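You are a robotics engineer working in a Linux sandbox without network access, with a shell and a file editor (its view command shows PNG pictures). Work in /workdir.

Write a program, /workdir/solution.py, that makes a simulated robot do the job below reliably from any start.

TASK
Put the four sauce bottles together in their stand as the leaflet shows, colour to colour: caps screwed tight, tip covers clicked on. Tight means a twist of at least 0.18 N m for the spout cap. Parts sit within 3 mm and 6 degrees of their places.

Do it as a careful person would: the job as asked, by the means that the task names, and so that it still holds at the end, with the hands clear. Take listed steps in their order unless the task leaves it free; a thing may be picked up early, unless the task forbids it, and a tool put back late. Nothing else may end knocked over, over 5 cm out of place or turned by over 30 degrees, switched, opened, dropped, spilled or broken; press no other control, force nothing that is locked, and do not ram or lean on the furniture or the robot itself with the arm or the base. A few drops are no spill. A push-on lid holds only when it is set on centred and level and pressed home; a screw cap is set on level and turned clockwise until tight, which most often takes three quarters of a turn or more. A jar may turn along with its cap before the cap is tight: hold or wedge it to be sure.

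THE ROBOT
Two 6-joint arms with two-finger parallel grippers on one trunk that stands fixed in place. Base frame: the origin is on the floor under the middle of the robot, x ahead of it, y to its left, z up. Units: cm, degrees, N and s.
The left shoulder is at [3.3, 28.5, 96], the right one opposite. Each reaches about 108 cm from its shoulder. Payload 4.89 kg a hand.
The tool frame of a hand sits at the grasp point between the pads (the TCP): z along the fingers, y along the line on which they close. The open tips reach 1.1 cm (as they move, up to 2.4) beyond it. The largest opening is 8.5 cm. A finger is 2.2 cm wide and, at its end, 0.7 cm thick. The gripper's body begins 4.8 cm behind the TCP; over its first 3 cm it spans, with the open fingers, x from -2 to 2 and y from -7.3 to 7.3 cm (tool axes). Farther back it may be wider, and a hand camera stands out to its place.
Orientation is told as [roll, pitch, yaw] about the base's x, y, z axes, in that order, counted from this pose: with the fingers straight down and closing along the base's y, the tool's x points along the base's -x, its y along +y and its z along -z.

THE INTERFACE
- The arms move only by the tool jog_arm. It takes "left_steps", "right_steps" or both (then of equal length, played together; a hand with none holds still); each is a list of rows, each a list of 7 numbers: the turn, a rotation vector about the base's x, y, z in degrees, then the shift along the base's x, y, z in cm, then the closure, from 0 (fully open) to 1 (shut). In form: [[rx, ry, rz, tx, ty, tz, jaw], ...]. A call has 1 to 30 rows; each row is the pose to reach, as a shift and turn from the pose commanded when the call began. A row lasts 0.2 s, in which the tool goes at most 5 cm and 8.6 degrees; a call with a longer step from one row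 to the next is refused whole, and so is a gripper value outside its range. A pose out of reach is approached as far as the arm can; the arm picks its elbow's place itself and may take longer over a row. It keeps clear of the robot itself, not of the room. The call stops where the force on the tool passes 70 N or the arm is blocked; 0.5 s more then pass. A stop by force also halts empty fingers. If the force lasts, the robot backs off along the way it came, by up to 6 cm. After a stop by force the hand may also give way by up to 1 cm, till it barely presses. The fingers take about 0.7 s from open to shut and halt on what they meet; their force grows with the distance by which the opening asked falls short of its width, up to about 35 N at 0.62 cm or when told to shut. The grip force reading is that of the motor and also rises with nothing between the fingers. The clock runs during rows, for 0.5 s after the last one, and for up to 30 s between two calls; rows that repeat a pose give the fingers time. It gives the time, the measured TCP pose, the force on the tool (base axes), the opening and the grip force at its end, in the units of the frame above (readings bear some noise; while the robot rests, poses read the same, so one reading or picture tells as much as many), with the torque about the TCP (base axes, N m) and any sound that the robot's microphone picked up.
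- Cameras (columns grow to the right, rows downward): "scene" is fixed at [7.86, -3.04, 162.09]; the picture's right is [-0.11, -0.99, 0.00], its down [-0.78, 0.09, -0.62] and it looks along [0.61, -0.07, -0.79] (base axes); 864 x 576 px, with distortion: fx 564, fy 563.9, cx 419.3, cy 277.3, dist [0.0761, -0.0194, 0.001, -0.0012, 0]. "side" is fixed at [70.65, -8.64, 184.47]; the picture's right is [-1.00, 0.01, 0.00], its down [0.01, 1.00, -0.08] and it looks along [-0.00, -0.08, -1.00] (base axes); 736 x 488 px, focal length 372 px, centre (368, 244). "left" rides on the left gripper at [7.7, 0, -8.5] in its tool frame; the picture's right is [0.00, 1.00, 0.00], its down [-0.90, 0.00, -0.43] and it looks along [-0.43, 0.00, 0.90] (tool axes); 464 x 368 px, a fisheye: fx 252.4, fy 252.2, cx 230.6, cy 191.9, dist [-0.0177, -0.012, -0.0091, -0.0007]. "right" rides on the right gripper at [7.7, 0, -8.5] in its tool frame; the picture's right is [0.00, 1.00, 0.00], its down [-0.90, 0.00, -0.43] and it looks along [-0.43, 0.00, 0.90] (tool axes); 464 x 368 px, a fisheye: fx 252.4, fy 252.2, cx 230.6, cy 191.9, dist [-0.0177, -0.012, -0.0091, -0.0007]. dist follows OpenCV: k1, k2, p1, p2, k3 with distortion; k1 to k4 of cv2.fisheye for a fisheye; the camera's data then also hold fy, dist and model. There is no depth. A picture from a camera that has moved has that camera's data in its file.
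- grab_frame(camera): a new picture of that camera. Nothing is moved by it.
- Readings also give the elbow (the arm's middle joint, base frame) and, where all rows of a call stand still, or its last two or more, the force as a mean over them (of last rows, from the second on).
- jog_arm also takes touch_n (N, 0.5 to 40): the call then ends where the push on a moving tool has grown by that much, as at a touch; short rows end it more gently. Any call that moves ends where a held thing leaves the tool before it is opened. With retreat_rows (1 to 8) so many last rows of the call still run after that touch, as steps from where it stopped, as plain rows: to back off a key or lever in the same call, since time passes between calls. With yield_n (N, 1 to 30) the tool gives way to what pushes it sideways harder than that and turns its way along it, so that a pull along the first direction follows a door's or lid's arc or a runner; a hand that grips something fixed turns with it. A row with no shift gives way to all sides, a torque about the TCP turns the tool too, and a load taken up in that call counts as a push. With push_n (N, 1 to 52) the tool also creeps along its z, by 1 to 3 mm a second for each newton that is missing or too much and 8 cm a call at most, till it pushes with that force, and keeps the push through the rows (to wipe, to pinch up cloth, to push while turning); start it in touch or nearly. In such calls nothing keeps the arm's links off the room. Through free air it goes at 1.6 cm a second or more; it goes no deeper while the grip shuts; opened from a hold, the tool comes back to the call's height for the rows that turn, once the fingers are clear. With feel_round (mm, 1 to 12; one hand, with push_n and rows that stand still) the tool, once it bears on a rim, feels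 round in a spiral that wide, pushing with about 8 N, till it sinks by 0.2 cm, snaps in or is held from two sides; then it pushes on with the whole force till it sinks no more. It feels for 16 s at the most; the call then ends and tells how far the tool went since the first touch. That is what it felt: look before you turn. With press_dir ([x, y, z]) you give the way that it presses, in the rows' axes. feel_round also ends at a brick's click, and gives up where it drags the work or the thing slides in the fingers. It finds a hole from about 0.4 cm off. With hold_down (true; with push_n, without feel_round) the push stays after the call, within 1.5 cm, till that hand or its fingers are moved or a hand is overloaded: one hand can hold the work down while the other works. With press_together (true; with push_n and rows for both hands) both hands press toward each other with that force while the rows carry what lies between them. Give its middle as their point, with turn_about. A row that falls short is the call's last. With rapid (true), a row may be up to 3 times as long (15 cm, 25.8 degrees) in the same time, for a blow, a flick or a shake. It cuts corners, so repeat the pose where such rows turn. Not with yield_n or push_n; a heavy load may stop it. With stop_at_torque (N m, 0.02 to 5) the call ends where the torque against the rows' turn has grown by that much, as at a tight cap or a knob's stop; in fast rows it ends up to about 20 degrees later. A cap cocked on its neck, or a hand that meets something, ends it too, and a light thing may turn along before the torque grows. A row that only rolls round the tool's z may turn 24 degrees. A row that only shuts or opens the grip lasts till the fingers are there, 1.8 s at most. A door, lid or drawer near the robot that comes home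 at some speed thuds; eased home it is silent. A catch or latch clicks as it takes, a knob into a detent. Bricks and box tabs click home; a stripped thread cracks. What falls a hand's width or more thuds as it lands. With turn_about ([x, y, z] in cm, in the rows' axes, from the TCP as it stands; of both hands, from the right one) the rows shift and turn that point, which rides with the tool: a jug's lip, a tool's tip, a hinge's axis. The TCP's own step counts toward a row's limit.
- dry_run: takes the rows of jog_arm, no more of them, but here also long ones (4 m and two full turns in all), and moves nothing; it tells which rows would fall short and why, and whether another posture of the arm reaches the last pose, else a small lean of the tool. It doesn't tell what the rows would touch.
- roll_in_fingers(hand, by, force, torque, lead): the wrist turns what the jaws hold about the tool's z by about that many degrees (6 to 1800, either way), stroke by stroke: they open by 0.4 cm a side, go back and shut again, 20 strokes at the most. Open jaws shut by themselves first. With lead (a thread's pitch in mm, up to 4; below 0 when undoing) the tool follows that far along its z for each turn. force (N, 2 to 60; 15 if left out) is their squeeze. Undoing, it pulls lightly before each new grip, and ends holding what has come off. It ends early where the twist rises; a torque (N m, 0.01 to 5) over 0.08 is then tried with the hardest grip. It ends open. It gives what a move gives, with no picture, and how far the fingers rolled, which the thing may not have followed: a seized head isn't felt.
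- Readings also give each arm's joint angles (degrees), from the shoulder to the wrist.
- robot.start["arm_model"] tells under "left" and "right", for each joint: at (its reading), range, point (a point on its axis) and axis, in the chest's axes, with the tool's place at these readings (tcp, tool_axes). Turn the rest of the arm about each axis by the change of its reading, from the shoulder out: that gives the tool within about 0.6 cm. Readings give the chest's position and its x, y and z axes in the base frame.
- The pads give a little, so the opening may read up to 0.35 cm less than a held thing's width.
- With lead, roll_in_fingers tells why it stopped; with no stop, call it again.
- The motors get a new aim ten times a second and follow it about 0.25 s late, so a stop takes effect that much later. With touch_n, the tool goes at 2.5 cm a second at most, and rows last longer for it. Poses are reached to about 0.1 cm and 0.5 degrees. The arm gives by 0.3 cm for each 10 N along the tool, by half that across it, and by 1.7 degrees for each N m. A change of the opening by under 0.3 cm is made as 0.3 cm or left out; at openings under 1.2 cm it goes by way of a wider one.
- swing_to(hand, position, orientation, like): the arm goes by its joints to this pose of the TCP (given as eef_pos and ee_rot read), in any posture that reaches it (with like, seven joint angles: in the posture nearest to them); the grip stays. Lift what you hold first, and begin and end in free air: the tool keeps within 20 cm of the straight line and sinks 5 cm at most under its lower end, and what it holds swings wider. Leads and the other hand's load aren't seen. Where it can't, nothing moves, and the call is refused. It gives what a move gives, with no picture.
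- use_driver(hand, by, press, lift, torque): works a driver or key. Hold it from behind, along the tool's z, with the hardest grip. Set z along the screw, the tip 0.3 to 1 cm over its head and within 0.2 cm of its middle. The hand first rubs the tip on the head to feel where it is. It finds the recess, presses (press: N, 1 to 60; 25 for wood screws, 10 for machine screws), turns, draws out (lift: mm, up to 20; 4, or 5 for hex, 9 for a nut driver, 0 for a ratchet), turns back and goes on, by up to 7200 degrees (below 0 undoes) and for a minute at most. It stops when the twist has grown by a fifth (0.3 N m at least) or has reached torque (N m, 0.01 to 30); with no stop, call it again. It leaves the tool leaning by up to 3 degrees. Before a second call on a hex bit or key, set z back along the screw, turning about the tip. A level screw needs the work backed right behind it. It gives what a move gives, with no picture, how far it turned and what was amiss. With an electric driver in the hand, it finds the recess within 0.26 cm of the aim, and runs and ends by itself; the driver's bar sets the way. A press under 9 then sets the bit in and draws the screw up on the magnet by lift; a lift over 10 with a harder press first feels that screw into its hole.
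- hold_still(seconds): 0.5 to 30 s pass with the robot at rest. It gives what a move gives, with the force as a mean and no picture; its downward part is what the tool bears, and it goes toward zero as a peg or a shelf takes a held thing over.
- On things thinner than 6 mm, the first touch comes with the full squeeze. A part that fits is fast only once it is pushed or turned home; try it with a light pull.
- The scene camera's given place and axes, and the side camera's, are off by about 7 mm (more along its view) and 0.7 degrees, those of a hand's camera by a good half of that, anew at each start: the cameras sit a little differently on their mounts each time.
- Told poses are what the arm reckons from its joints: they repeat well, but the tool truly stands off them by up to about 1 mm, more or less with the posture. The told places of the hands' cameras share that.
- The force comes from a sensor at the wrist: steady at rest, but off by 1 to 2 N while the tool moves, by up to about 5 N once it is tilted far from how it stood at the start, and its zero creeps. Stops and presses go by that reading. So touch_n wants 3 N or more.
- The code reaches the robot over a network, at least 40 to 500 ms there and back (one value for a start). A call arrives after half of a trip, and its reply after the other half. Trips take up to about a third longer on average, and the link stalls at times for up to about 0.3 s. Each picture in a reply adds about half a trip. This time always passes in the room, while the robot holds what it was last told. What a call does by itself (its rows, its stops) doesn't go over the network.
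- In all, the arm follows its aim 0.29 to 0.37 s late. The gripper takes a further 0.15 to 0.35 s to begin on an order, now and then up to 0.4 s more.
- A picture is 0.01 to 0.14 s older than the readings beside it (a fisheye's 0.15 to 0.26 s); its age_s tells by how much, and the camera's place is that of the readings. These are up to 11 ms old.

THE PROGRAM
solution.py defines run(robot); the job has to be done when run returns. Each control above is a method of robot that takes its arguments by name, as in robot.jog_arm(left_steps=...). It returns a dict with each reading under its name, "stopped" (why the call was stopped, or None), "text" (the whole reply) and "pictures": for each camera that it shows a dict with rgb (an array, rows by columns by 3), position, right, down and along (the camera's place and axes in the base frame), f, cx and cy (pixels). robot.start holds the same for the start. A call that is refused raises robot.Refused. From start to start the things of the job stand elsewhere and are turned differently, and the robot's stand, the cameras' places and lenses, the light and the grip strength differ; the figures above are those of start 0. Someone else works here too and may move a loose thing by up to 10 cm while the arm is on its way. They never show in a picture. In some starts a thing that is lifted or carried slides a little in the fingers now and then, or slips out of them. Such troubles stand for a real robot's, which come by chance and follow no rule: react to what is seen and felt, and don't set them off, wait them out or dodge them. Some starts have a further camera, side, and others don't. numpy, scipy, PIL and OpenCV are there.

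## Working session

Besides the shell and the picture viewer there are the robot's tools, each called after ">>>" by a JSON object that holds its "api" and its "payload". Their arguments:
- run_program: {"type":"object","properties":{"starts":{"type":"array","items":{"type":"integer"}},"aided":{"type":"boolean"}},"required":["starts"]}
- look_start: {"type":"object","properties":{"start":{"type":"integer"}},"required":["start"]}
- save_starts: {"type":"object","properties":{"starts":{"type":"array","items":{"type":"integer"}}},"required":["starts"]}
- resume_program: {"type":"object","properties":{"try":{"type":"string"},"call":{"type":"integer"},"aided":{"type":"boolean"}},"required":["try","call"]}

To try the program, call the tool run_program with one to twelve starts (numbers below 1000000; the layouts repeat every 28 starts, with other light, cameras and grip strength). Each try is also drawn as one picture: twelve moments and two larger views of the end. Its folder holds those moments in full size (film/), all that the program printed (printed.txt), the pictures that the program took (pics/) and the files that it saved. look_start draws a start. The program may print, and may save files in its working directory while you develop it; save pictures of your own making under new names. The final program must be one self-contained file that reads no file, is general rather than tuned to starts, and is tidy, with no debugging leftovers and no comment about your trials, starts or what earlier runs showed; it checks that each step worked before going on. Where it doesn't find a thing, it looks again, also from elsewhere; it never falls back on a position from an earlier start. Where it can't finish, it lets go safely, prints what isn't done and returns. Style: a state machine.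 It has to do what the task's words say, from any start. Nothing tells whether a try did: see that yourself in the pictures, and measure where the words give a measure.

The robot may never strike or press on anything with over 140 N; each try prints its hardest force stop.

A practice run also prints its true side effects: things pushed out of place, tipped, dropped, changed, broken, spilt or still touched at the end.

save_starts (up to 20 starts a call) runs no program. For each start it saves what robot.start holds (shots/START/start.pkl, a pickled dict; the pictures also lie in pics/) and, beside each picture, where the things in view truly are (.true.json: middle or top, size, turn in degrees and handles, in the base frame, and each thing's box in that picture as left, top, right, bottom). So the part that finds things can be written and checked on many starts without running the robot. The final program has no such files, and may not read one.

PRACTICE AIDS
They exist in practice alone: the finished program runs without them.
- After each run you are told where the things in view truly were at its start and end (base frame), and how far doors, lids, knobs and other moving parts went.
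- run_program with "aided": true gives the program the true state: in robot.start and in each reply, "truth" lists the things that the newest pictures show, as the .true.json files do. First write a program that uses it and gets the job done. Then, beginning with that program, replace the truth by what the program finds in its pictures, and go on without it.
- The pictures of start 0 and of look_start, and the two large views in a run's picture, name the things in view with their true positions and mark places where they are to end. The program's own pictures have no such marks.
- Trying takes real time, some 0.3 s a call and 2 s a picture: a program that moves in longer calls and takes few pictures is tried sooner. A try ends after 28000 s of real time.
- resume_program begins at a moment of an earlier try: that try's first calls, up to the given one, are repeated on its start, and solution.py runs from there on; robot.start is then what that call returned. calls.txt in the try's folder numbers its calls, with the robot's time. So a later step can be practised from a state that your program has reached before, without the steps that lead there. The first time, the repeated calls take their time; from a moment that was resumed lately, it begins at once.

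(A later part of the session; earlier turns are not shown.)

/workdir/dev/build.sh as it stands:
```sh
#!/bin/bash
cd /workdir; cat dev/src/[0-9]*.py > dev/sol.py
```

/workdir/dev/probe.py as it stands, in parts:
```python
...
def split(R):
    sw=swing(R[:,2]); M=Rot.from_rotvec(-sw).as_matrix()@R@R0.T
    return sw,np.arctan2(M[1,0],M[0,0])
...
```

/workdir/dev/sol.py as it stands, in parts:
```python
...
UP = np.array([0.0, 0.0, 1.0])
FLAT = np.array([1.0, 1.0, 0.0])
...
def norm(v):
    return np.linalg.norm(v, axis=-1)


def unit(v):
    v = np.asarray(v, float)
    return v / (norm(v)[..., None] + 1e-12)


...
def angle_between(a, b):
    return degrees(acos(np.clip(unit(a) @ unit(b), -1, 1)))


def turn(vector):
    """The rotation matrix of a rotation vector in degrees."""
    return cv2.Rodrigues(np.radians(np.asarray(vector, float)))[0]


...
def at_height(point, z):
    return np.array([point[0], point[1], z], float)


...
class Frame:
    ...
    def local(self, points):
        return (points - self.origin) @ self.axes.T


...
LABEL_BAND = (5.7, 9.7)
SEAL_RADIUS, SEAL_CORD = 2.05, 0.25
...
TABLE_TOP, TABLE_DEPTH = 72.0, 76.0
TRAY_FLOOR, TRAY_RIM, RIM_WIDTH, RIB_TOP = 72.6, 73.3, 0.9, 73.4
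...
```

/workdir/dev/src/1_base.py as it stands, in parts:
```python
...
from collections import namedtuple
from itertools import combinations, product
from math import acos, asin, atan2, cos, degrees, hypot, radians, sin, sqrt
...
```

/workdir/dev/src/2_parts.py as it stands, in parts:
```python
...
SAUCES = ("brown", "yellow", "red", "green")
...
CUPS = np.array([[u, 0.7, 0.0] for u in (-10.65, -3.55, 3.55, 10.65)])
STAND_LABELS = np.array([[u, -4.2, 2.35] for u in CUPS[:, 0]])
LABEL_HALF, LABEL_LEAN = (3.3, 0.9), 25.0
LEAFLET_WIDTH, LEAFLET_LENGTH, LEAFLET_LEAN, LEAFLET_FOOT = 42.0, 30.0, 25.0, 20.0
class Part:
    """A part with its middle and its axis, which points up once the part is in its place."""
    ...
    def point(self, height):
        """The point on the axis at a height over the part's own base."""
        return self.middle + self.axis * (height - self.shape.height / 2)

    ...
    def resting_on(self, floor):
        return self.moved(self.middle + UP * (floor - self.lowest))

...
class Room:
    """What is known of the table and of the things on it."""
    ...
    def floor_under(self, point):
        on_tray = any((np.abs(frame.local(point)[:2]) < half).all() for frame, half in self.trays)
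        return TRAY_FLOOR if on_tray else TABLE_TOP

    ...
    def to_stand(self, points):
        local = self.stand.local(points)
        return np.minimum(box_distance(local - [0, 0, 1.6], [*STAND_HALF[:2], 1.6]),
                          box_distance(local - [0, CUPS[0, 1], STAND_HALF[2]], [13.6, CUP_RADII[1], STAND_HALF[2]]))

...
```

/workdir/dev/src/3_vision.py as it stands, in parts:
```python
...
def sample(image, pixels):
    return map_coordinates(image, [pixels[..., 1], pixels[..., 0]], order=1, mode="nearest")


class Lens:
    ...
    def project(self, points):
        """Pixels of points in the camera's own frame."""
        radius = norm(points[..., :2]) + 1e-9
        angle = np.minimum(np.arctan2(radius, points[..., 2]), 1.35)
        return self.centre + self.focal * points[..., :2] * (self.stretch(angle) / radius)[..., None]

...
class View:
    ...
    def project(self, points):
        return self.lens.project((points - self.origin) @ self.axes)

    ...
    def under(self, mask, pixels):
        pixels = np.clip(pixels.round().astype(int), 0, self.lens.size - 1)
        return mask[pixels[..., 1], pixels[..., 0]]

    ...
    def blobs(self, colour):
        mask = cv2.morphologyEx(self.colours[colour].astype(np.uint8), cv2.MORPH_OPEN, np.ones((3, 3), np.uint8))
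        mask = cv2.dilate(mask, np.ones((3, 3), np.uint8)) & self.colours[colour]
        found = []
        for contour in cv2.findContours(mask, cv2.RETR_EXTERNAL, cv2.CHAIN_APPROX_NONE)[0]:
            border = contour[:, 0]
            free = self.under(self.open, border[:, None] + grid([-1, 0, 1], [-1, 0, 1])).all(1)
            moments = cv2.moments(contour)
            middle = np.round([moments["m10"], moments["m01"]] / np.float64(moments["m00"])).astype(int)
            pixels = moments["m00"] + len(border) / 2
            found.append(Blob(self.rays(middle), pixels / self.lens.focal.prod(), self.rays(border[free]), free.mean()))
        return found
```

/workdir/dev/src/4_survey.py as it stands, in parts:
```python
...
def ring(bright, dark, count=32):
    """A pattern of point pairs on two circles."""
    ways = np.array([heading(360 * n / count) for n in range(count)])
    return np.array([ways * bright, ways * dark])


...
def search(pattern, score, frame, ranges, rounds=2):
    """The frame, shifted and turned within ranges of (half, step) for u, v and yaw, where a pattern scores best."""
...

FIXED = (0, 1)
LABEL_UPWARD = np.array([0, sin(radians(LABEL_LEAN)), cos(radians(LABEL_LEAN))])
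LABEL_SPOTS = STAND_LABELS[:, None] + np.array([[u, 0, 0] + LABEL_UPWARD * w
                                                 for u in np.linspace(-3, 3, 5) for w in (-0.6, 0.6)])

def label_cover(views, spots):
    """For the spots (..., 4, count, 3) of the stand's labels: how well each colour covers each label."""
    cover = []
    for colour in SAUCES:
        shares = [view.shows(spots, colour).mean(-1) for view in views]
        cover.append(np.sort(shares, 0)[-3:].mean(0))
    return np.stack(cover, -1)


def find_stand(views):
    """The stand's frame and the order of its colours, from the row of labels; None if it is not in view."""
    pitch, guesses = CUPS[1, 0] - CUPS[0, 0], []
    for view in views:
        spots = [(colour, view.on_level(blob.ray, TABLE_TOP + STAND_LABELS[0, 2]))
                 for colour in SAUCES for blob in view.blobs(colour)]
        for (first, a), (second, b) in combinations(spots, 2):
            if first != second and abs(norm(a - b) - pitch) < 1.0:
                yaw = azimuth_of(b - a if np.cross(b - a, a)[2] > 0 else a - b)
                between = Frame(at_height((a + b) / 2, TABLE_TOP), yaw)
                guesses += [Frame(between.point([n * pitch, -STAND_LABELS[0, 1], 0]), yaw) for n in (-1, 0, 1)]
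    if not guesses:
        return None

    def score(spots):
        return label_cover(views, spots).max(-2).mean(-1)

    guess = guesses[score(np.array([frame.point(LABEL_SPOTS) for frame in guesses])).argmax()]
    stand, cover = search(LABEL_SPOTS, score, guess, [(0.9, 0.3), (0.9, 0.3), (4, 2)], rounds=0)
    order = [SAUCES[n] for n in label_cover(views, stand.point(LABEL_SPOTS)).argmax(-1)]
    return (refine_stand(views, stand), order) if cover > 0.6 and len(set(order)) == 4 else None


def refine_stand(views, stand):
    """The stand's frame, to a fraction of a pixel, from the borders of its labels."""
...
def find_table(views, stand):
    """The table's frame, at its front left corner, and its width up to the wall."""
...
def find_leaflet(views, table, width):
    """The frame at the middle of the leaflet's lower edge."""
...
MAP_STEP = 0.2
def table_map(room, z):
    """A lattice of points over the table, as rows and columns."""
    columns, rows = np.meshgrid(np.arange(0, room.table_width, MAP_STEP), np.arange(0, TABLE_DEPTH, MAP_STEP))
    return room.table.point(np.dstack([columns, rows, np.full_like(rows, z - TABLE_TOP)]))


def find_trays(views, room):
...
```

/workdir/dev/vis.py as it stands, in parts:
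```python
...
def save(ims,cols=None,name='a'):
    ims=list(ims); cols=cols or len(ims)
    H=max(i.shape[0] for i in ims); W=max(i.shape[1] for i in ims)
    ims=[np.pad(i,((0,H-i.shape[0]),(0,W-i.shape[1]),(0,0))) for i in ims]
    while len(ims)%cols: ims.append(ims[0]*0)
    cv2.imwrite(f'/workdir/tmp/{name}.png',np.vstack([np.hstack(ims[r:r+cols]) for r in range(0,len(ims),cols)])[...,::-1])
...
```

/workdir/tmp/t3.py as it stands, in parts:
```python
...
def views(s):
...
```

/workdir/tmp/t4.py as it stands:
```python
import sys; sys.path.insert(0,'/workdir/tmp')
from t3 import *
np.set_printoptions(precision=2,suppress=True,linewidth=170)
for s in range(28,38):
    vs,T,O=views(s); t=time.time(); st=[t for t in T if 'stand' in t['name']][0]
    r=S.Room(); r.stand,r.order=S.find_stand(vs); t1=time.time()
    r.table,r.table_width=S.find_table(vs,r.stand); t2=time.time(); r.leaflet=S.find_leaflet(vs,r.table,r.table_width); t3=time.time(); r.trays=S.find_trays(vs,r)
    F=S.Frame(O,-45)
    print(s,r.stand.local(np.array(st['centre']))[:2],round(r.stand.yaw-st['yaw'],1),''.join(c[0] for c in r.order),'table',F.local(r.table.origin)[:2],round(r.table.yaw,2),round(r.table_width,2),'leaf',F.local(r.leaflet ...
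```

```bash
cd /workdir; python - <<'E'
p='/workdir/dev/src/2_parts.py'; s=open(p).read()
s=s.replace('[[u, -4.2, 2.35] for','[[u, -4.3, 2.0] for').replace('LABEL_HALF, LABEL_LEAN = (3.3, 0.9), 25.0','LABEL_HALF, LABEL_LEAN = (3.2, 0.7), 60.0')
open(p,'w').write(s)
p='/workdir/dev/src/4_survey.py'; s=open(p).read()
s=s.replace('''for u in np.linspace(-3, 3, 5) for w in (-0.6, 0.6)])''','''for u in np.linspace(-2.8, 2.8, 5) for w in (-0.35, 0.35)])''')
s=s.replace('np.sort(shares, 0)[-3:].mean(0)','np.sort(shares, 0)[-2:].mean(0)')
s=s.replace('''        return label_cover(views, spots).max(-2).mean(-1)
''','''        return label_cover(views, spots)[..., range(4), ORDERS].mean(-1).max(-1)
''')
s=s.replace('''    stand, cover = search(LABEL_SPOTS, score, guess, [(0.9, 0.3), (0.9, 0.3), (4, 2)], rounds=0)
    order = [SAUCES[n] for n in label_cover(views, stand.point(LABEL_SPOTS)).argmax(-1)]
    return (refine_stand(views, stand), order) if cover > 0.6 and len(set(order)) == 4 else None
''','''    stand = search(LABEL_SPOTS, score, guess, [(0.9, 0.3), (0.9, 0.3), (4, 2)], rounds=0)[0]
    cover = label_cover(views, stand.point(LABEL_SPOTS))[range(4), ORDERS]
    best = cover.sum(1).argmax()
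    if cover[best].min() < 0.2:
        return None
    return refine_stand(views, stand), [SAUCES[n] for n in ORDERS[best]]
''')
s=s.replace('FIXED = (0, 1)\n','FIXED = (0, 1)\nORDERS = np.array(list(permutations(range(4))))\n')
open(p,'w').write(s)
p='/workdir/dev/src/1_base.py'; s=open(p).read()
s=s.replace('import combinations, product','import combinations, permutations, product')
open(p,'w').write(s)
E
sed -i 's/if cover\[best\].min() < 0.2:/if cover[best].min() < 0.0:/' dev/src/4_survey.py; dev/build.sh; sed -i 's/if cover\[best\].min() < 0.0:/if cover[best].min() < 0.2:/' dev/src/4_survey.py
sed -i "s/''.join(c\[0\] for c in r.order),/''.join(c[0] for c in r.order),np.diag(S.label_cover(vs,r.stand.point(S.LABEL_SPOTS))),/; s/,np.diff.*$/)/" tmp/t4.py; python tmp/t4.py | sed 's/array//g; s/np.float64//g; s/[()]//g'
```

```text
28 [0.09 0.17] 0.1 byrg [0.3 1.  1.  0.9] table [-43.76 -21.86] -45.19 95.92 leaf [ 1.5  22.13] 2.3 [[28.51,  0.71], -0.2, [29.6, 22.8], [-28.99,   0.69], -0.2, [22.6, 29.6]]
29 [0.12 0.07] 0.4 byrg [0.35 1.   1.   0.95] table [-43.89 -22.32] -44.96 95.83 leaf [ 1.86 24.88] -2.0 [[28.09,  3.13], 0.0, [29.6, 22.8], [-29.01,   0.59], 0.0, [29.4, 22.6]]
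30 [-0.07  0.03] 0.4 byrg [0.6 1.  1.  1. ] table [-43.79 -21.99] -45.27 96.17 leaf [ 2.59 20.3 ] 1.2 [[-28.99,   0.54], -0.3, [22.6, 29.6], [27.73, -0.73], 2.4, [23.01, 29.52]]
31 [0.16 0.04] 0.0 byrg [0.35 1.   1.   0.9 ] table [-44.03 -21.88] -44.99 96.08 leaf [-5.7  21.97] -11.5 [[-29.03,   0.92], 0.0, [29.6, 22.4], [28.37,  0.73], 0.0, [29.6, 22.8]]
32 [-0.14  0.01] 0.4 byrg [0.45 1.   1.   0.95] table [-43.47 -22.2 ] -44.94 96.33 leaf [-4.09 23.72] -7.4 [[-28.89,   0.91], 0.1, [29.4, 22.4], [28.81,  0.68], 0.1, [29.6, 23. ]]
33 [0.06 0.  ] -0.2 byrg [0.65 1.   1.   1.  ] table [-44.   -22.13] -44.82 96.33 leaf [-4.15 22.6 ] -5.3 [[-29.17,   0.82], 0.2, [22.6, 29.4], [28.43,  0.7 ], 0.2, [29.2, 22.6]]
34 [-0.02 -0.07] -0.1 byrg [0.1 1.  1.  1. ] table [-44.31 -21.71] -45.13 96.67 leaf [ 1.53 25.03] -1.6 [[-29.16,   0.95], -0.1, [29.4, 22.6], [28.54,  0.72], -0.1, [29.6, 22.8]]
35 [-0.02  0.02] -0.1 byrg [0.55 1.   1.   0.95] table [-43.94 -22.05] -45.05 96.25 leaf [-3.39 22.81] -0.1 [[-29.06,   0.84], 0.4, [22.49, 29.52], [28.48,  0.69], -0.1, [29.6, 22.8]]
36 [-0.04 -0.01] 0.2 byrg [0.3  1.   0.95 0.9 ] table [-43.56 -22.45] -44.77 96.42 leaf [ 1.04 24.47] -2.3 [[-28.96,   0.71], 0.2, [29.4, 22.6], [28.66,  0.48], -0.4, [29.49, 22.84]]
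37 [0.06 0.  ] -0.1 byrg [0.65 1.   1.   0.95] table [-44.13 -21.78] -45.44 96.25 leaf [-2.   21.84] 0.1 [[26.94,  1.04], 2.6, [22.88, 29.4 ], [-29.05,   0.71], -0.4, [29.2, 22.6]]
```

```bash
cd /workdir; sed -i 's/if cover\[best\].min() < 0.2:/if (np.sort(cover[best])[:2] < (0.05, 0.6)).any():/' dev/src/4_survey.py
cat >> dev/src/4_survey.py <<'E'


def ring_map(view, spots, bright, dark):
    """For each spot of a lattice: how much brighter than a dark circle the bright circles are, all round."""
    pixels = view.project(spots)
    light, reach = sample(view.light, pixels), round(max(*bright, dark) / MAP_STEP) + 1
    steps = []
    for radius in bright:
        for sector in np.split(ring(radius, dark, 36), 6, axis=1):
            kernel = np.zeros((2 * reach + 1, 2 * reach + 1), np.float32)
            for circle, sign in zip((sector[..., :2] / MAP_STEP).round().astype(int) + reach, (1, -1)):
                np.add.at(kernel, tuple(circle.T), sign / len(circle))
            steps.append(cv2.filter2D(light, -1, kernel))
    shown = cv2.erode(view.under(view.open, pixels).astype(np.uint8), np.ones((2 * reach - 3,) * 2, np.uint8))
    return np.sort(steps, 0)[1] * shown


def peaks(scores, spots, least, apart):
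    """The spots with the highest scores, best first."""
    found, scores = [], scores.copy()
    while scores.max() > least:
        found.append(spots[np.unravel_index(scores.argmax(), scores.shape)])
        scores[norm(spots - found[-1]) < apart] = 0
    return found
E
dev/build.sh; cat > tmp/t7.py <<'E'
import sys; sys.path.insert(0,'/workdir/tmp')
from t3 import *
np.set_printoptions(precision=2,suppress=True,linewidth=170)
def room(vs):
    r=S.Room(); r.stand,r.order=S.find_stand(vs); r.table,r.table_width=S.find_table(vs,r.stand); r.leaflet=S.find_leaflet(vs,r.table,r.table_width); r.trays=S.find_trays(vs,r); return r
if __name__=='__main__':
  for s in range(28,38):
    vs,T,O=views(s); r=room(vs); t=time.time()
    for name,z,b,d in(('bottle',85.3,(1.9,),0.7),('seal',73.65,(1.2,2.9),2.05)):
        sp=S.table_map(r,z); M=np.sort([S.ring_map(v,sp,b,d) for v in vs],0)[-2:].mean(0)
        P=np.array([t['centre'] for t in T if name in t['name']])
        pk=S.peaks(M,sp,0.0,4)[:6]
        print(s,name,[(round(float(M[S.norm(sp-p)<1e-3][0]),2),round(float(S.norm((P-p)[:,:2]).min()),1)) for p in pk],round(time.time()-t,1))
E
python tmp/t7.py
```

```text
28 bottle [(0.99, 0.3), (0.81, 0.5), (0.76, 0.7), (0.7, 0.7), (0.55, 5.9), (0.55, 9.6)] 1.9
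28 seal [(0.48, 0.1), (0.45, 0.1), (0.39, 0.1), (0.29, 0.2), (0.05, 53.1), (0.05, 51.5)] 3.7
29 bottle [(0.83, 0.3), (0.73, 0.6), (0.59, 23.3), (0.51, 6.3), (0.47, 6.6), (0.43, 1.2)] 1.8
29 seal [(0.38, 0.1), (0.37, 0.1), (0.36, 0.2), (0.33, 0.0), (0.06, 10.9), (0.04, 32.3)] 3.3
30 bottle [(0.86, 0.5), (0.78, 0.9), (0.64, 0.7), (0.63, 3.1), (0.52, 6.5), (0.43, 5.6)] 1.7
30 seal [(0.44, 0.2), (0.44, 0.3), (0.43, 0.2), (0.39, 0.2), (0.06, 47.6), (0.06, 12.9)] 3.1
31 bottle [(0.8, 0.4), (0.78, 0.6), (0.73, 0.6), (0.62, 12.0), (0.54, 12.2), (0.5, 6.7)] 1.7
31 seal [(0.41, 0.3), (0.34, 0.3), (0.32, 0.5), (0.32, 0.3), (0.05, 34.5), (0.05, 51.4)] 3.2
32 bottle [(0.88, 0.3), (0.58, 5.6), (0.57, 22.7), (0.56, 0.8), (0.56, 1.0), (0.54, 9.0)] 1.7
32 seal [(0.49, 0.4), (0.39, 0.6), (0.38, 0.5), (0.37, 0.4), (0.05, 45.2), (0.05, 51.7)] 3.1
33 bottle [(1.04, 0.4), (0.99, 0.3), (0.94, 0.7), (0.69, 5.1), (0.67, 29.5), (0.66, 0.9)] 1.8
33 seal [(0.54, 0.2), (0.54, 0.2), (0.51, 0.2), (0.47, 0.1), (0.05, 43.9), (0.05, 28.2)] 3.3
34 bottle [(0.93, 0.5), (0.84, 0.4), (0.83, 0.4), (0.6, 1.1), (0.46, 5.1), (0.44, 21.5)] 1.6
34 seal [(0.45, 0.1), (0.44, 0.1), (0.44, 0.2), (0.42, 0.1), (0.05, 16.9), (0.04, 49.7)] 2.8
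35 bottle [(0.92, 0.3), (0.8, 0.6), (0.66, 6.2), (0.57, 1.3), (0.51, 0.8), (0.47, 30.2)] 1.6
35 seal [(0.43, 0.4), (0.34, 0.5), (0.31, 0.1), (0.3, 0.5), (0.05, 24.8), (0.04, 51.6)] 3.1
36 bottle [(0.91, 0.4), (0.72, 0.7), (0.58, 1.3), (0.58, 6.1), (0.58, 36.9), (0.52, 5.8)] 1.7
36 seal [(0.6, 0.2), (0.55, 0.2), (0.44, 0.2), (0.39, 0.4), (0.07, 9.6), (0.06, 48.7)] 3.3
37 bottle [(1.07, 0.7), (0.89, 0.5), (0.73, 35.1), (0.7, 28.4), (0.62, 0.9), (0.51, 6.2)] 1.6
37 seal [(0.46, 0.2), (0.4, 0.2), (0.4, 0.3), (0.37, 0.3), (0.08, 14.1), (0.08, 46.9)] 3.1
```

```bash
cd /workdir; cat >> dev/src/4_survey.py <<'E'


def find_seals(views, room):
    """Dark rings that lie on the ribs, the trays or the table."""
    found = []
    for floor in (RIB_TOP, TABLE_TOP + 0.3):
        spots = table_map(room, floor + SEAL_CORD)
        scores = np.sort([ring_map(view, spots, (1.2, 2.9), SEAL_RADIUS) for view in views], 0)[-2:].mean(0)
        for spot in peaks(scores * (room.to_stand(spots) > 1.5), spots, 0.17, 3.5):
            if all(norm(spot - seal.middle) > 3.5 for seal in found):
                found.append(Part("seal", "black", spot))
    return found


def find_bottles(views, room):
    """Standing bottles: a band of colour at the label's height, with none of it above or below."""
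    spots = table_map(room, TABLE_TOP + 0.3)[::2, ::2].reshape(-1, 3)
    votes, seen = {colour: 0 for colour in SAUCES}, 0
    low, high = LABEL_BAND
    for view in views:
        facing = unit((view.origin - spots) * FLAT)
        wall = [spots + 2.5 * facing @ turn(UP * angle) for angle in (-50, 0, 50)]
        pixels = view.project(np.array([[line + UP * height for line in wall]
                                        for height in (low + 0.6, high - 0.6, low - 1.5, high + 1.4)]))
        shown = view.under(view.open, pixels).all((0, 1))
        seen = seen + shown
        for colour in SAUCES:
            cover = view.under(view.colours[colour], pixels).mean(1)
            votes[colour] = votes[colour] + np.maximum(cover[:2].min(0) - cover[2:].max(0), 0) * shown
    found = []
    for colour in SAUCES:
        scores = votes[colour] / np.maximum(seen, 3)
        if scores.max() > 0.25:
            spot = spots[scores > 0.9 * scores.max()]
            spot = spot[norm(spot - spots[scores.argmax()]) < 2].mean(0)
            found.append(Part("bottle", colour, spot).resting_on(room.floor_under(spot)))
            found[-1].dbg = (scores.max(), scores[norm(spots - spots[scores.argmax()]) > 4].max())
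    return found
E
dev/build.sh; cat > tmp/t8.py <<'E'
import sys; sys.path.insert(0,'/workdir/tmp')
from t7 import *
NM=dict(brown='chocolate',yellow='caramel',red='berry',green='mint')
for s in range(28,38):
    vs,T,O=views(s); r=room(vs); t=time.time()
    B=S.find_bottles(vs,r)
    print(s,[(b.colour[0],*np.round(b.dbg,2).tolist(),np.round(b.middle-[t['centre'] for t in T if t['name']==NM[b.colour]+' bottle'][0],1).tolist()) for b in B],round(time.time()-t,1))
E
python tmp/t8.py
```

```text
28 [('b', 0.44, 0.27, [49.9, -57.1, -0.6]), ('y', 0.53, 0.22, [-0.3, -0.1, 0.0]), ('r', 0.5, 0.22, [-0.0, -0.1, 0.0]), ('g', 0.4, 0.2, [-0.3, 0.4, 0.0])] 0.6
29 [('b', 0.27, 0.25, [28.2, -19.5, -0.6]), ('y', 0.78, 0.33, [0.1, 0.0, 0.0]), ('r', 0.56, 0.27, [-0.8, -0.5, 0.0]), ('g', 0.67, 0.25, [-0.2, -0.6, 0.0])] 0.6
30 [('b', 0.33, 0.33, [0.1, -0.2, 0.0]), ('y', 0.33, 0.33, [0.1, -0.6, 0.0]), ('r', 0.4, 0.33, [-0.1, -0.6, 0.0]), ('g', 0.67, 0.22, [-0.1, -0.0, 0.0])] 0.6
31 [('b', 0.33, 0.22, [-0.4, 0.0, 0.0]), ('y', 0.44, 0.33, [63.9, -42.8, -0.6]), ('r', 0.67, 0.22, [-0.3, -0.6, 0.0]), ('g', 0.33, 0.2, [-0.0, -0.1, 0.0])] 0.6
32 [('b', 0.33, 0.22, [43.1, -60.8, -0.6]), ('y', 0.67, 0.2, [-0.1, -0.4, 0.0]), ('r', 0.33, 0.17, [0.3, -0.5, 0.0]), ('g', 0.5, 0.2, [-0.4, -0.6, 0.0])] 0.6
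33 [('b', 0.27, 0.25, [-0.3, -0.1, 0.0]), ('y', 0.67, 0.44, [-0.0, -0.0, 0.0]), ('r', 0.42, 0.22, [-0.4, 0.2, 0.0]), ('g', 0.61, 0.2, [-0.6, -0.2, 0.0])] 0.6
34 [('b', 0.44, 0.22, [45.1, -37.0, 0.0]), ('y', 0.83, 0.22, [-0.4, -0.1, 0.0]), ('r', 0.33, 0.22, [-0.1, 0.1, 0.0])] 0.6
35 [('y', 0.56, 0.27, [0.2, -0.3, 0.0]), ('g', 0.5, 0.22, [-0.7, -0.5, 0.0])] 0.7
36 [('y', 0.92, 0.33, [-0.3, -0.4, 0.0]), ('r', 0.58, 0.22, [-0.2, -0.1, 0.0])] 0.6
37 [('y', 0.56, 0.25, [-0.3, 0.1, 0.0]), ('r', 0.89, 0.22, [-0.7, -0.6, 0.0]), ('g', 0.5, 0.25, [-0.1, -0.2, 0.0])] 0.6
```

```bash
cd /workdir; cat > tmp/t9.py <<'E'
import sys; sys.path.insert(0,'/workdir/tmp')
from t7 import *
def show(v):
    im=(v.rgb*0.8).clip(0,255).astype('u1'); im[~v.open]//=3
    for c,k in dict(red=(255,0,0),brown=(200,100,0),yellow=(255,255,0),green=(0,255,0),blue=(0,100,255)).items(): im[v.colours[c]]=k
    return im
out=[]
for s in (35,36):
    vs,T,O=views(s); out+=[show(v) for v in vs[:3]]
save(out,3)
E
python tmp/t9.py
```

```text
(no output)
```

View /workdir/tmp/a.png

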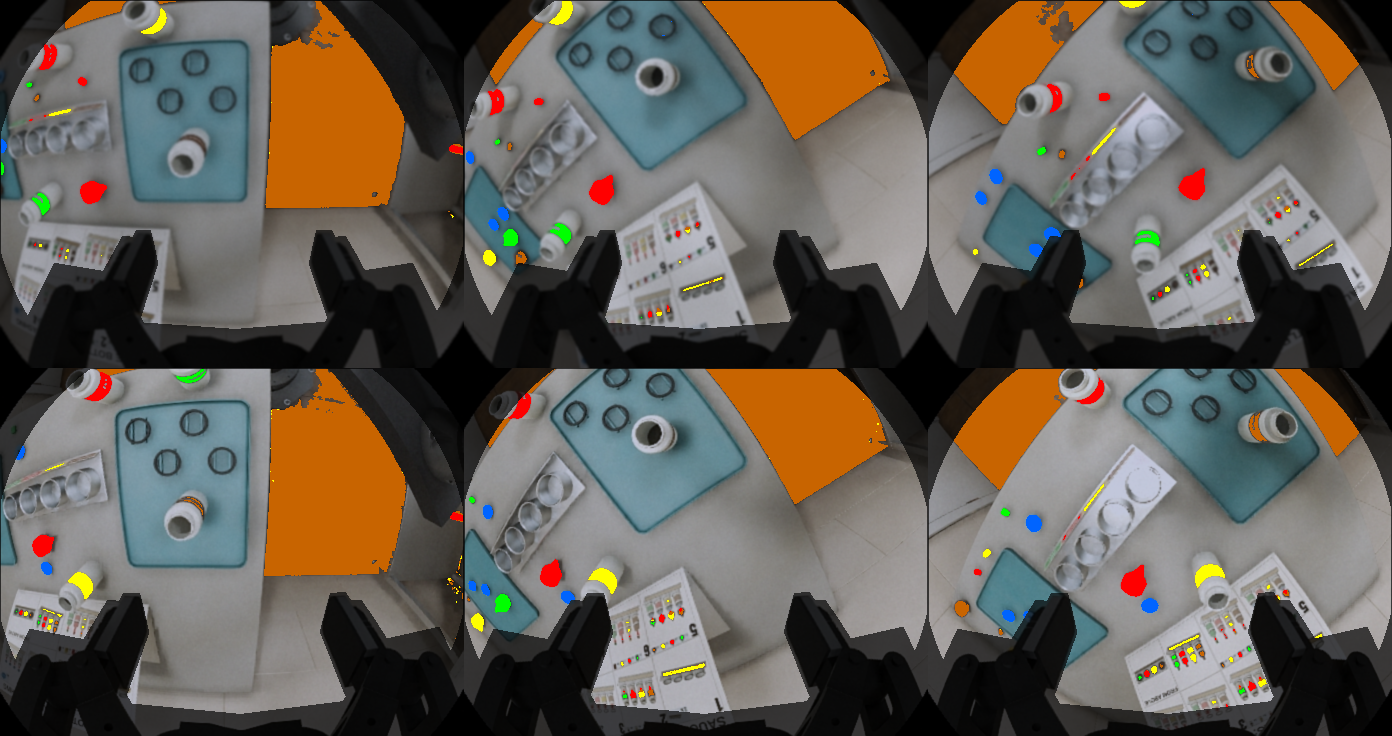

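```bash
cd /workdir; cat > tmp/t8.py <<'E'
import sys; sys.path.insert(0,'/workdir/tmp')
from t7 import *
for s in range(28,38):
    vs,T,O=views(s); r=room(vs); t=time.time()
    P=np.array([t['centre'] for t in T if 'bottle' in t['name'] and 'stand' not in t['name']])
    sp=S.table_map(r,85.0)
    for f,h in r.trays: sp[...,2]+=0.6*(np.abs(f.local(sp)[...,:2])<h).all(-1)
    for b,d in(((1.7,),1.15),):
        A=np.array([S.ring_map(v,sp,b,d) for v in vs]); seen=(A!=0).sum(0)
        for nm,M in(('top2',np.sort(A,0)[-2:].mean(0)),('mean',A.clip(0,0.3).sum(0)/np.maximum(seen,2.5))):
            pk=S.peaks(M,sp,0.0,3)[:6]
            print(s,nm,[(round(float(M[S.norm(sp-p)<1e-3][0]),2),round(float(S.norm((P-p)[:,:2]).min()),1)) for p in pk],round(time.time()-t,1))
E
python tmp/t8.py
```

```text
28 top2 [(0.6, 0.5), (0.6, 0.1), (0.58, 0.3), (0.51, 0.5), (0.41, 5.9), (0.31, 43.2)] 2.7
28 mean [(0.29, 0.2), (0.29, 0.3), (0.27, 0.5), (0.23, 0.3), (0.12, 12.1), (0.11, 22.6)] 5.6
29 top2 [(0.56, 0.2), (0.42, 0.3), (0.32, 0.4), (0.3, 37.1), (0.29, 0.6), (0.27, 13.3)] 2.3
29 mean [(0.3, 0.3), (0.24, 0.6), (0.24, 0.4), (0.22, 0.6), (0.15, 20.9), (0.12, 23.6)] 4.1
30 top2 [(0.59, 0.4), (0.5, 0.3), (0.47, 0.4), (0.38, 0.2), (0.29, 3.3), (0.23, 6.3)] 2.3
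30 mean [(0.3, 0.5), (0.23, 0.5), (0.22, 3.4), (0.18, 0.4), (0.16, 0.6), (0.13, 30.2)] 4.1
31 top2 [(0.45, 0.3), (0.37, 0.2), (0.37, 0.2), (0.31, 0.1), (0.29, 28.6), (0.23, 7.6)] 2.4
31 mean [(0.28, 0.4), (0.23, 0.4), (0.18, 0.1), (0.12, 0.5), (0.12, 7.5), (0.1, 9.5)] 4.3
32 top2 [(0.51, 0.1), (0.38, 0.6), (0.29, 0.5), (0.25, 0.4), (0.24, 6.0), (0.18, 11.2)] 2.5
32 mean [(0.25, 0.5), (0.23, 0.2), (0.22, 0.3), (0.12, 0.2), (0.12, 15.4), (0.1, 11.7)] 4.5
33 top2 [(0.9, 0.2), (0.63, 0.3), (0.53, 0.2), (0.41, 0.5), (0.28, 6.6), (0.24, 6.9)] 2.3
33 mean [(0.28, 0.2), (0.25, 0.4), (0.24, 0.3), (0.2, 0.6), (0.1, 19.5), (0.1, 13.3)] 4.2
34 top2 [(0.64, 0.2), (0.58, 0.0), (0.54, 0.2), (0.43, 0.3), (0.24, 7.5), (0.23, 24.4)] 2.3
34 mean [(0.3, 0.2), (0.3, 0.3), (0.25, 0.2), (0.24, 0.2), (0.17, 44.9), (0.11, 47.2)] 4.2
35 top2 [(0.6, 0.2), (0.57, 0.4), (0.32, 0.7), (0.31, 0.4), (0.28, 30.6), (0.28, 33.1)] 2.4
35 mean [(0.22, 0.2), (0.22, 0.0), (0.14, 0.7), (0.12, 0.5), (0.12, 22.4), (0.11, 5.6)] 4.3
36 top2 [(0.63, 0.4), (0.55, 0.2), (0.4, 0.5), (0.34, 53.1), (0.33, 55.2), (0.32, 48.4)] 2.4
36 mean [(0.3, 0.5), (0.24, 0.4), (0.23, 0.6), (0.13, 12.4), (0.12, 0.6), (0.11, 26.3)] 4.4
37 top2 [(0.57, 0.3), (0.55, 0.3), (0.39, 0.5), (0.31, 59.5), (0.29, 52.7), (0.26, 7.0)] 2.4
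37 mean [(0.29, 0.5), (0.24, 0.5), (0.23, 0.3), (0.14, 0.7), (0.13, 8.3), (0.1, 40.7)] 4.3
```

```bash
cd /workdir; cat > tmp/t8.py <<'E'
import sys; sys.path.insert(0,'/workdir/tmp')
from t7 import *
UP=S.UP
for s in range(28,38):
    vs,T,O=views(s); r=room(vs); t=time.time()
    P=np.array([t['centre'] for t in T if 'bottle' in t['name'] and 'stand' not in t['name']])
    sp=S.table_map(r,85.0)
    for f,h in r.trays: sp[...,2]+=0.6*(np.abs(f.local(sp)[...,:2])<h).all(-1)
    A=np.array([S.ring_map(v,sp,(1.7,),1.15) for v in vs]); seen=(A!=0).sum(0)
    M=A.clip(0,0.3).sum(0)/np.maximum(seen,2.5)*(r.to_stand(S.at_height(sp[0,0],73)*[0,0,1]+sp*S.FLAT)>2)
    pk=np.array(S.peaks(M,sp,0.04,2.5)[:25]); res=[]
    for p in pk:
        band=[];cov=[]
        for v in vs:
            facing=S.unit((v.origin-p)*S.FLAT); steep=S.angle_between(v.origin-p,UP)
            wall=np.array([p-13*UP+2.5*facing@S.turn(UP*a) for a in np.linspace(-55,55,9)])
            Q=np.array([wall+UP*h for h in(6.5,8.9,3.0,4.2,11.0)]); px=v.project(Q)
            if steep<10 or not v.under(v.open,px).all(): continue
            pale=np.log(S.sample(v.rgb.min(-1),px)+12).mean(1)
            band.append(np.clip(min(pale[2:4].mean(),pale[4])-pale[:2].mean(),0,0.4))
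        b=sum(band)/max(len(band),2)
        res.append((round(float(M[S.norm(sp-p)<1e-3][0]*b*10),2),round(float(b),2),round(float(S.norm((P-p)[:,:2]).min()),1)))
    print(s,sorted(res)[::-1][:6],round(time.time()-t,1))
E
python tmp/t8.py
```

```text
28 [(1.12, 0.39, 0.3), (1.02, 0.38, 0.5), (0.96, 0.33, 0.2), (0.8, 0.35, 0.3), (0.09, 0.11, 41.5), (0.03, 0.03, 28.0)] 1.6
29 [(1.2, 0.4, 0.3), (0.96, 0.4, 0.4), (0.9, 0.4, 0.6), (0.73, 0.3, 0.6), (0.05, 0.06, 3.0), (0.04, 0.04, 49.0)] 1.4
30 [(1.2, 0.4, 0.5), (0.68, 0.3, 0.5), (0.67, 0.37, 0.4), (0.32, 0.2, 0.6), (0.2, 0.21, 43.3), (0.18, 0.08, 3.4)] 1.5
31 [(1.03, 0.37, 0.4), (0.47, 0.26, 0.1), (0.3, 0.13, 0.4), (0.24, 0.2, 0.5), (0.05, 0.04, 7.5), (0.04, 0.05, 10.5)] 1.5
32 [(0.98, 0.4, 0.5), (0.86, 0.4, 0.3), (0.68, 0.3, 0.2), (0.24, 0.2, 0.2), (0.06, 0.06, 14.9), (0.02, 0.02, 7.3)] 1.5
33 [(1.12, 0.4, 0.2), (1.01, 0.4, 0.4), (0.91, 0.37, 0.3), (0.79, 0.4, 0.6), (0.1, 0.11, 23.9), (0.05, 0.07, 29.0)] 1.6
34 [(1.2, 0.4, 0.3), (1.01, 0.4, 0.2), (0.99, 0.33, 0.2), (0.89, 0.37, 0.2), (0.11, 0.1, 38.3), (0.02, 0.03, 6.9)] 1.5
35 [(0.71, 0.32, 0.0), (0.67, 0.3, 0.2), (0.55, 0.4, 0.7), (0.48, 0.4, 0.5), (0.05, 0.07, 32.9), (0.05, 0.04, 22.4)] 1.5
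36 [(1.2, 0.4, 0.5), (0.93, 0.39, 0.4), (0.67, 0.3, 0.6), (0.24, 0.2, 0.6), (0.04, 0.06, 54.8), (0.03, 0.04, 4.2)] 1.6
37 [(0.97, 0.4, 0.5), (0.92, 0.4, 0.3), (0.85, 0.29, 0.5), (0.55, 0.4, 0.7), (0.04, 0.04, 8.8), (0.02, 0.03, 39.1)] 1.5
```

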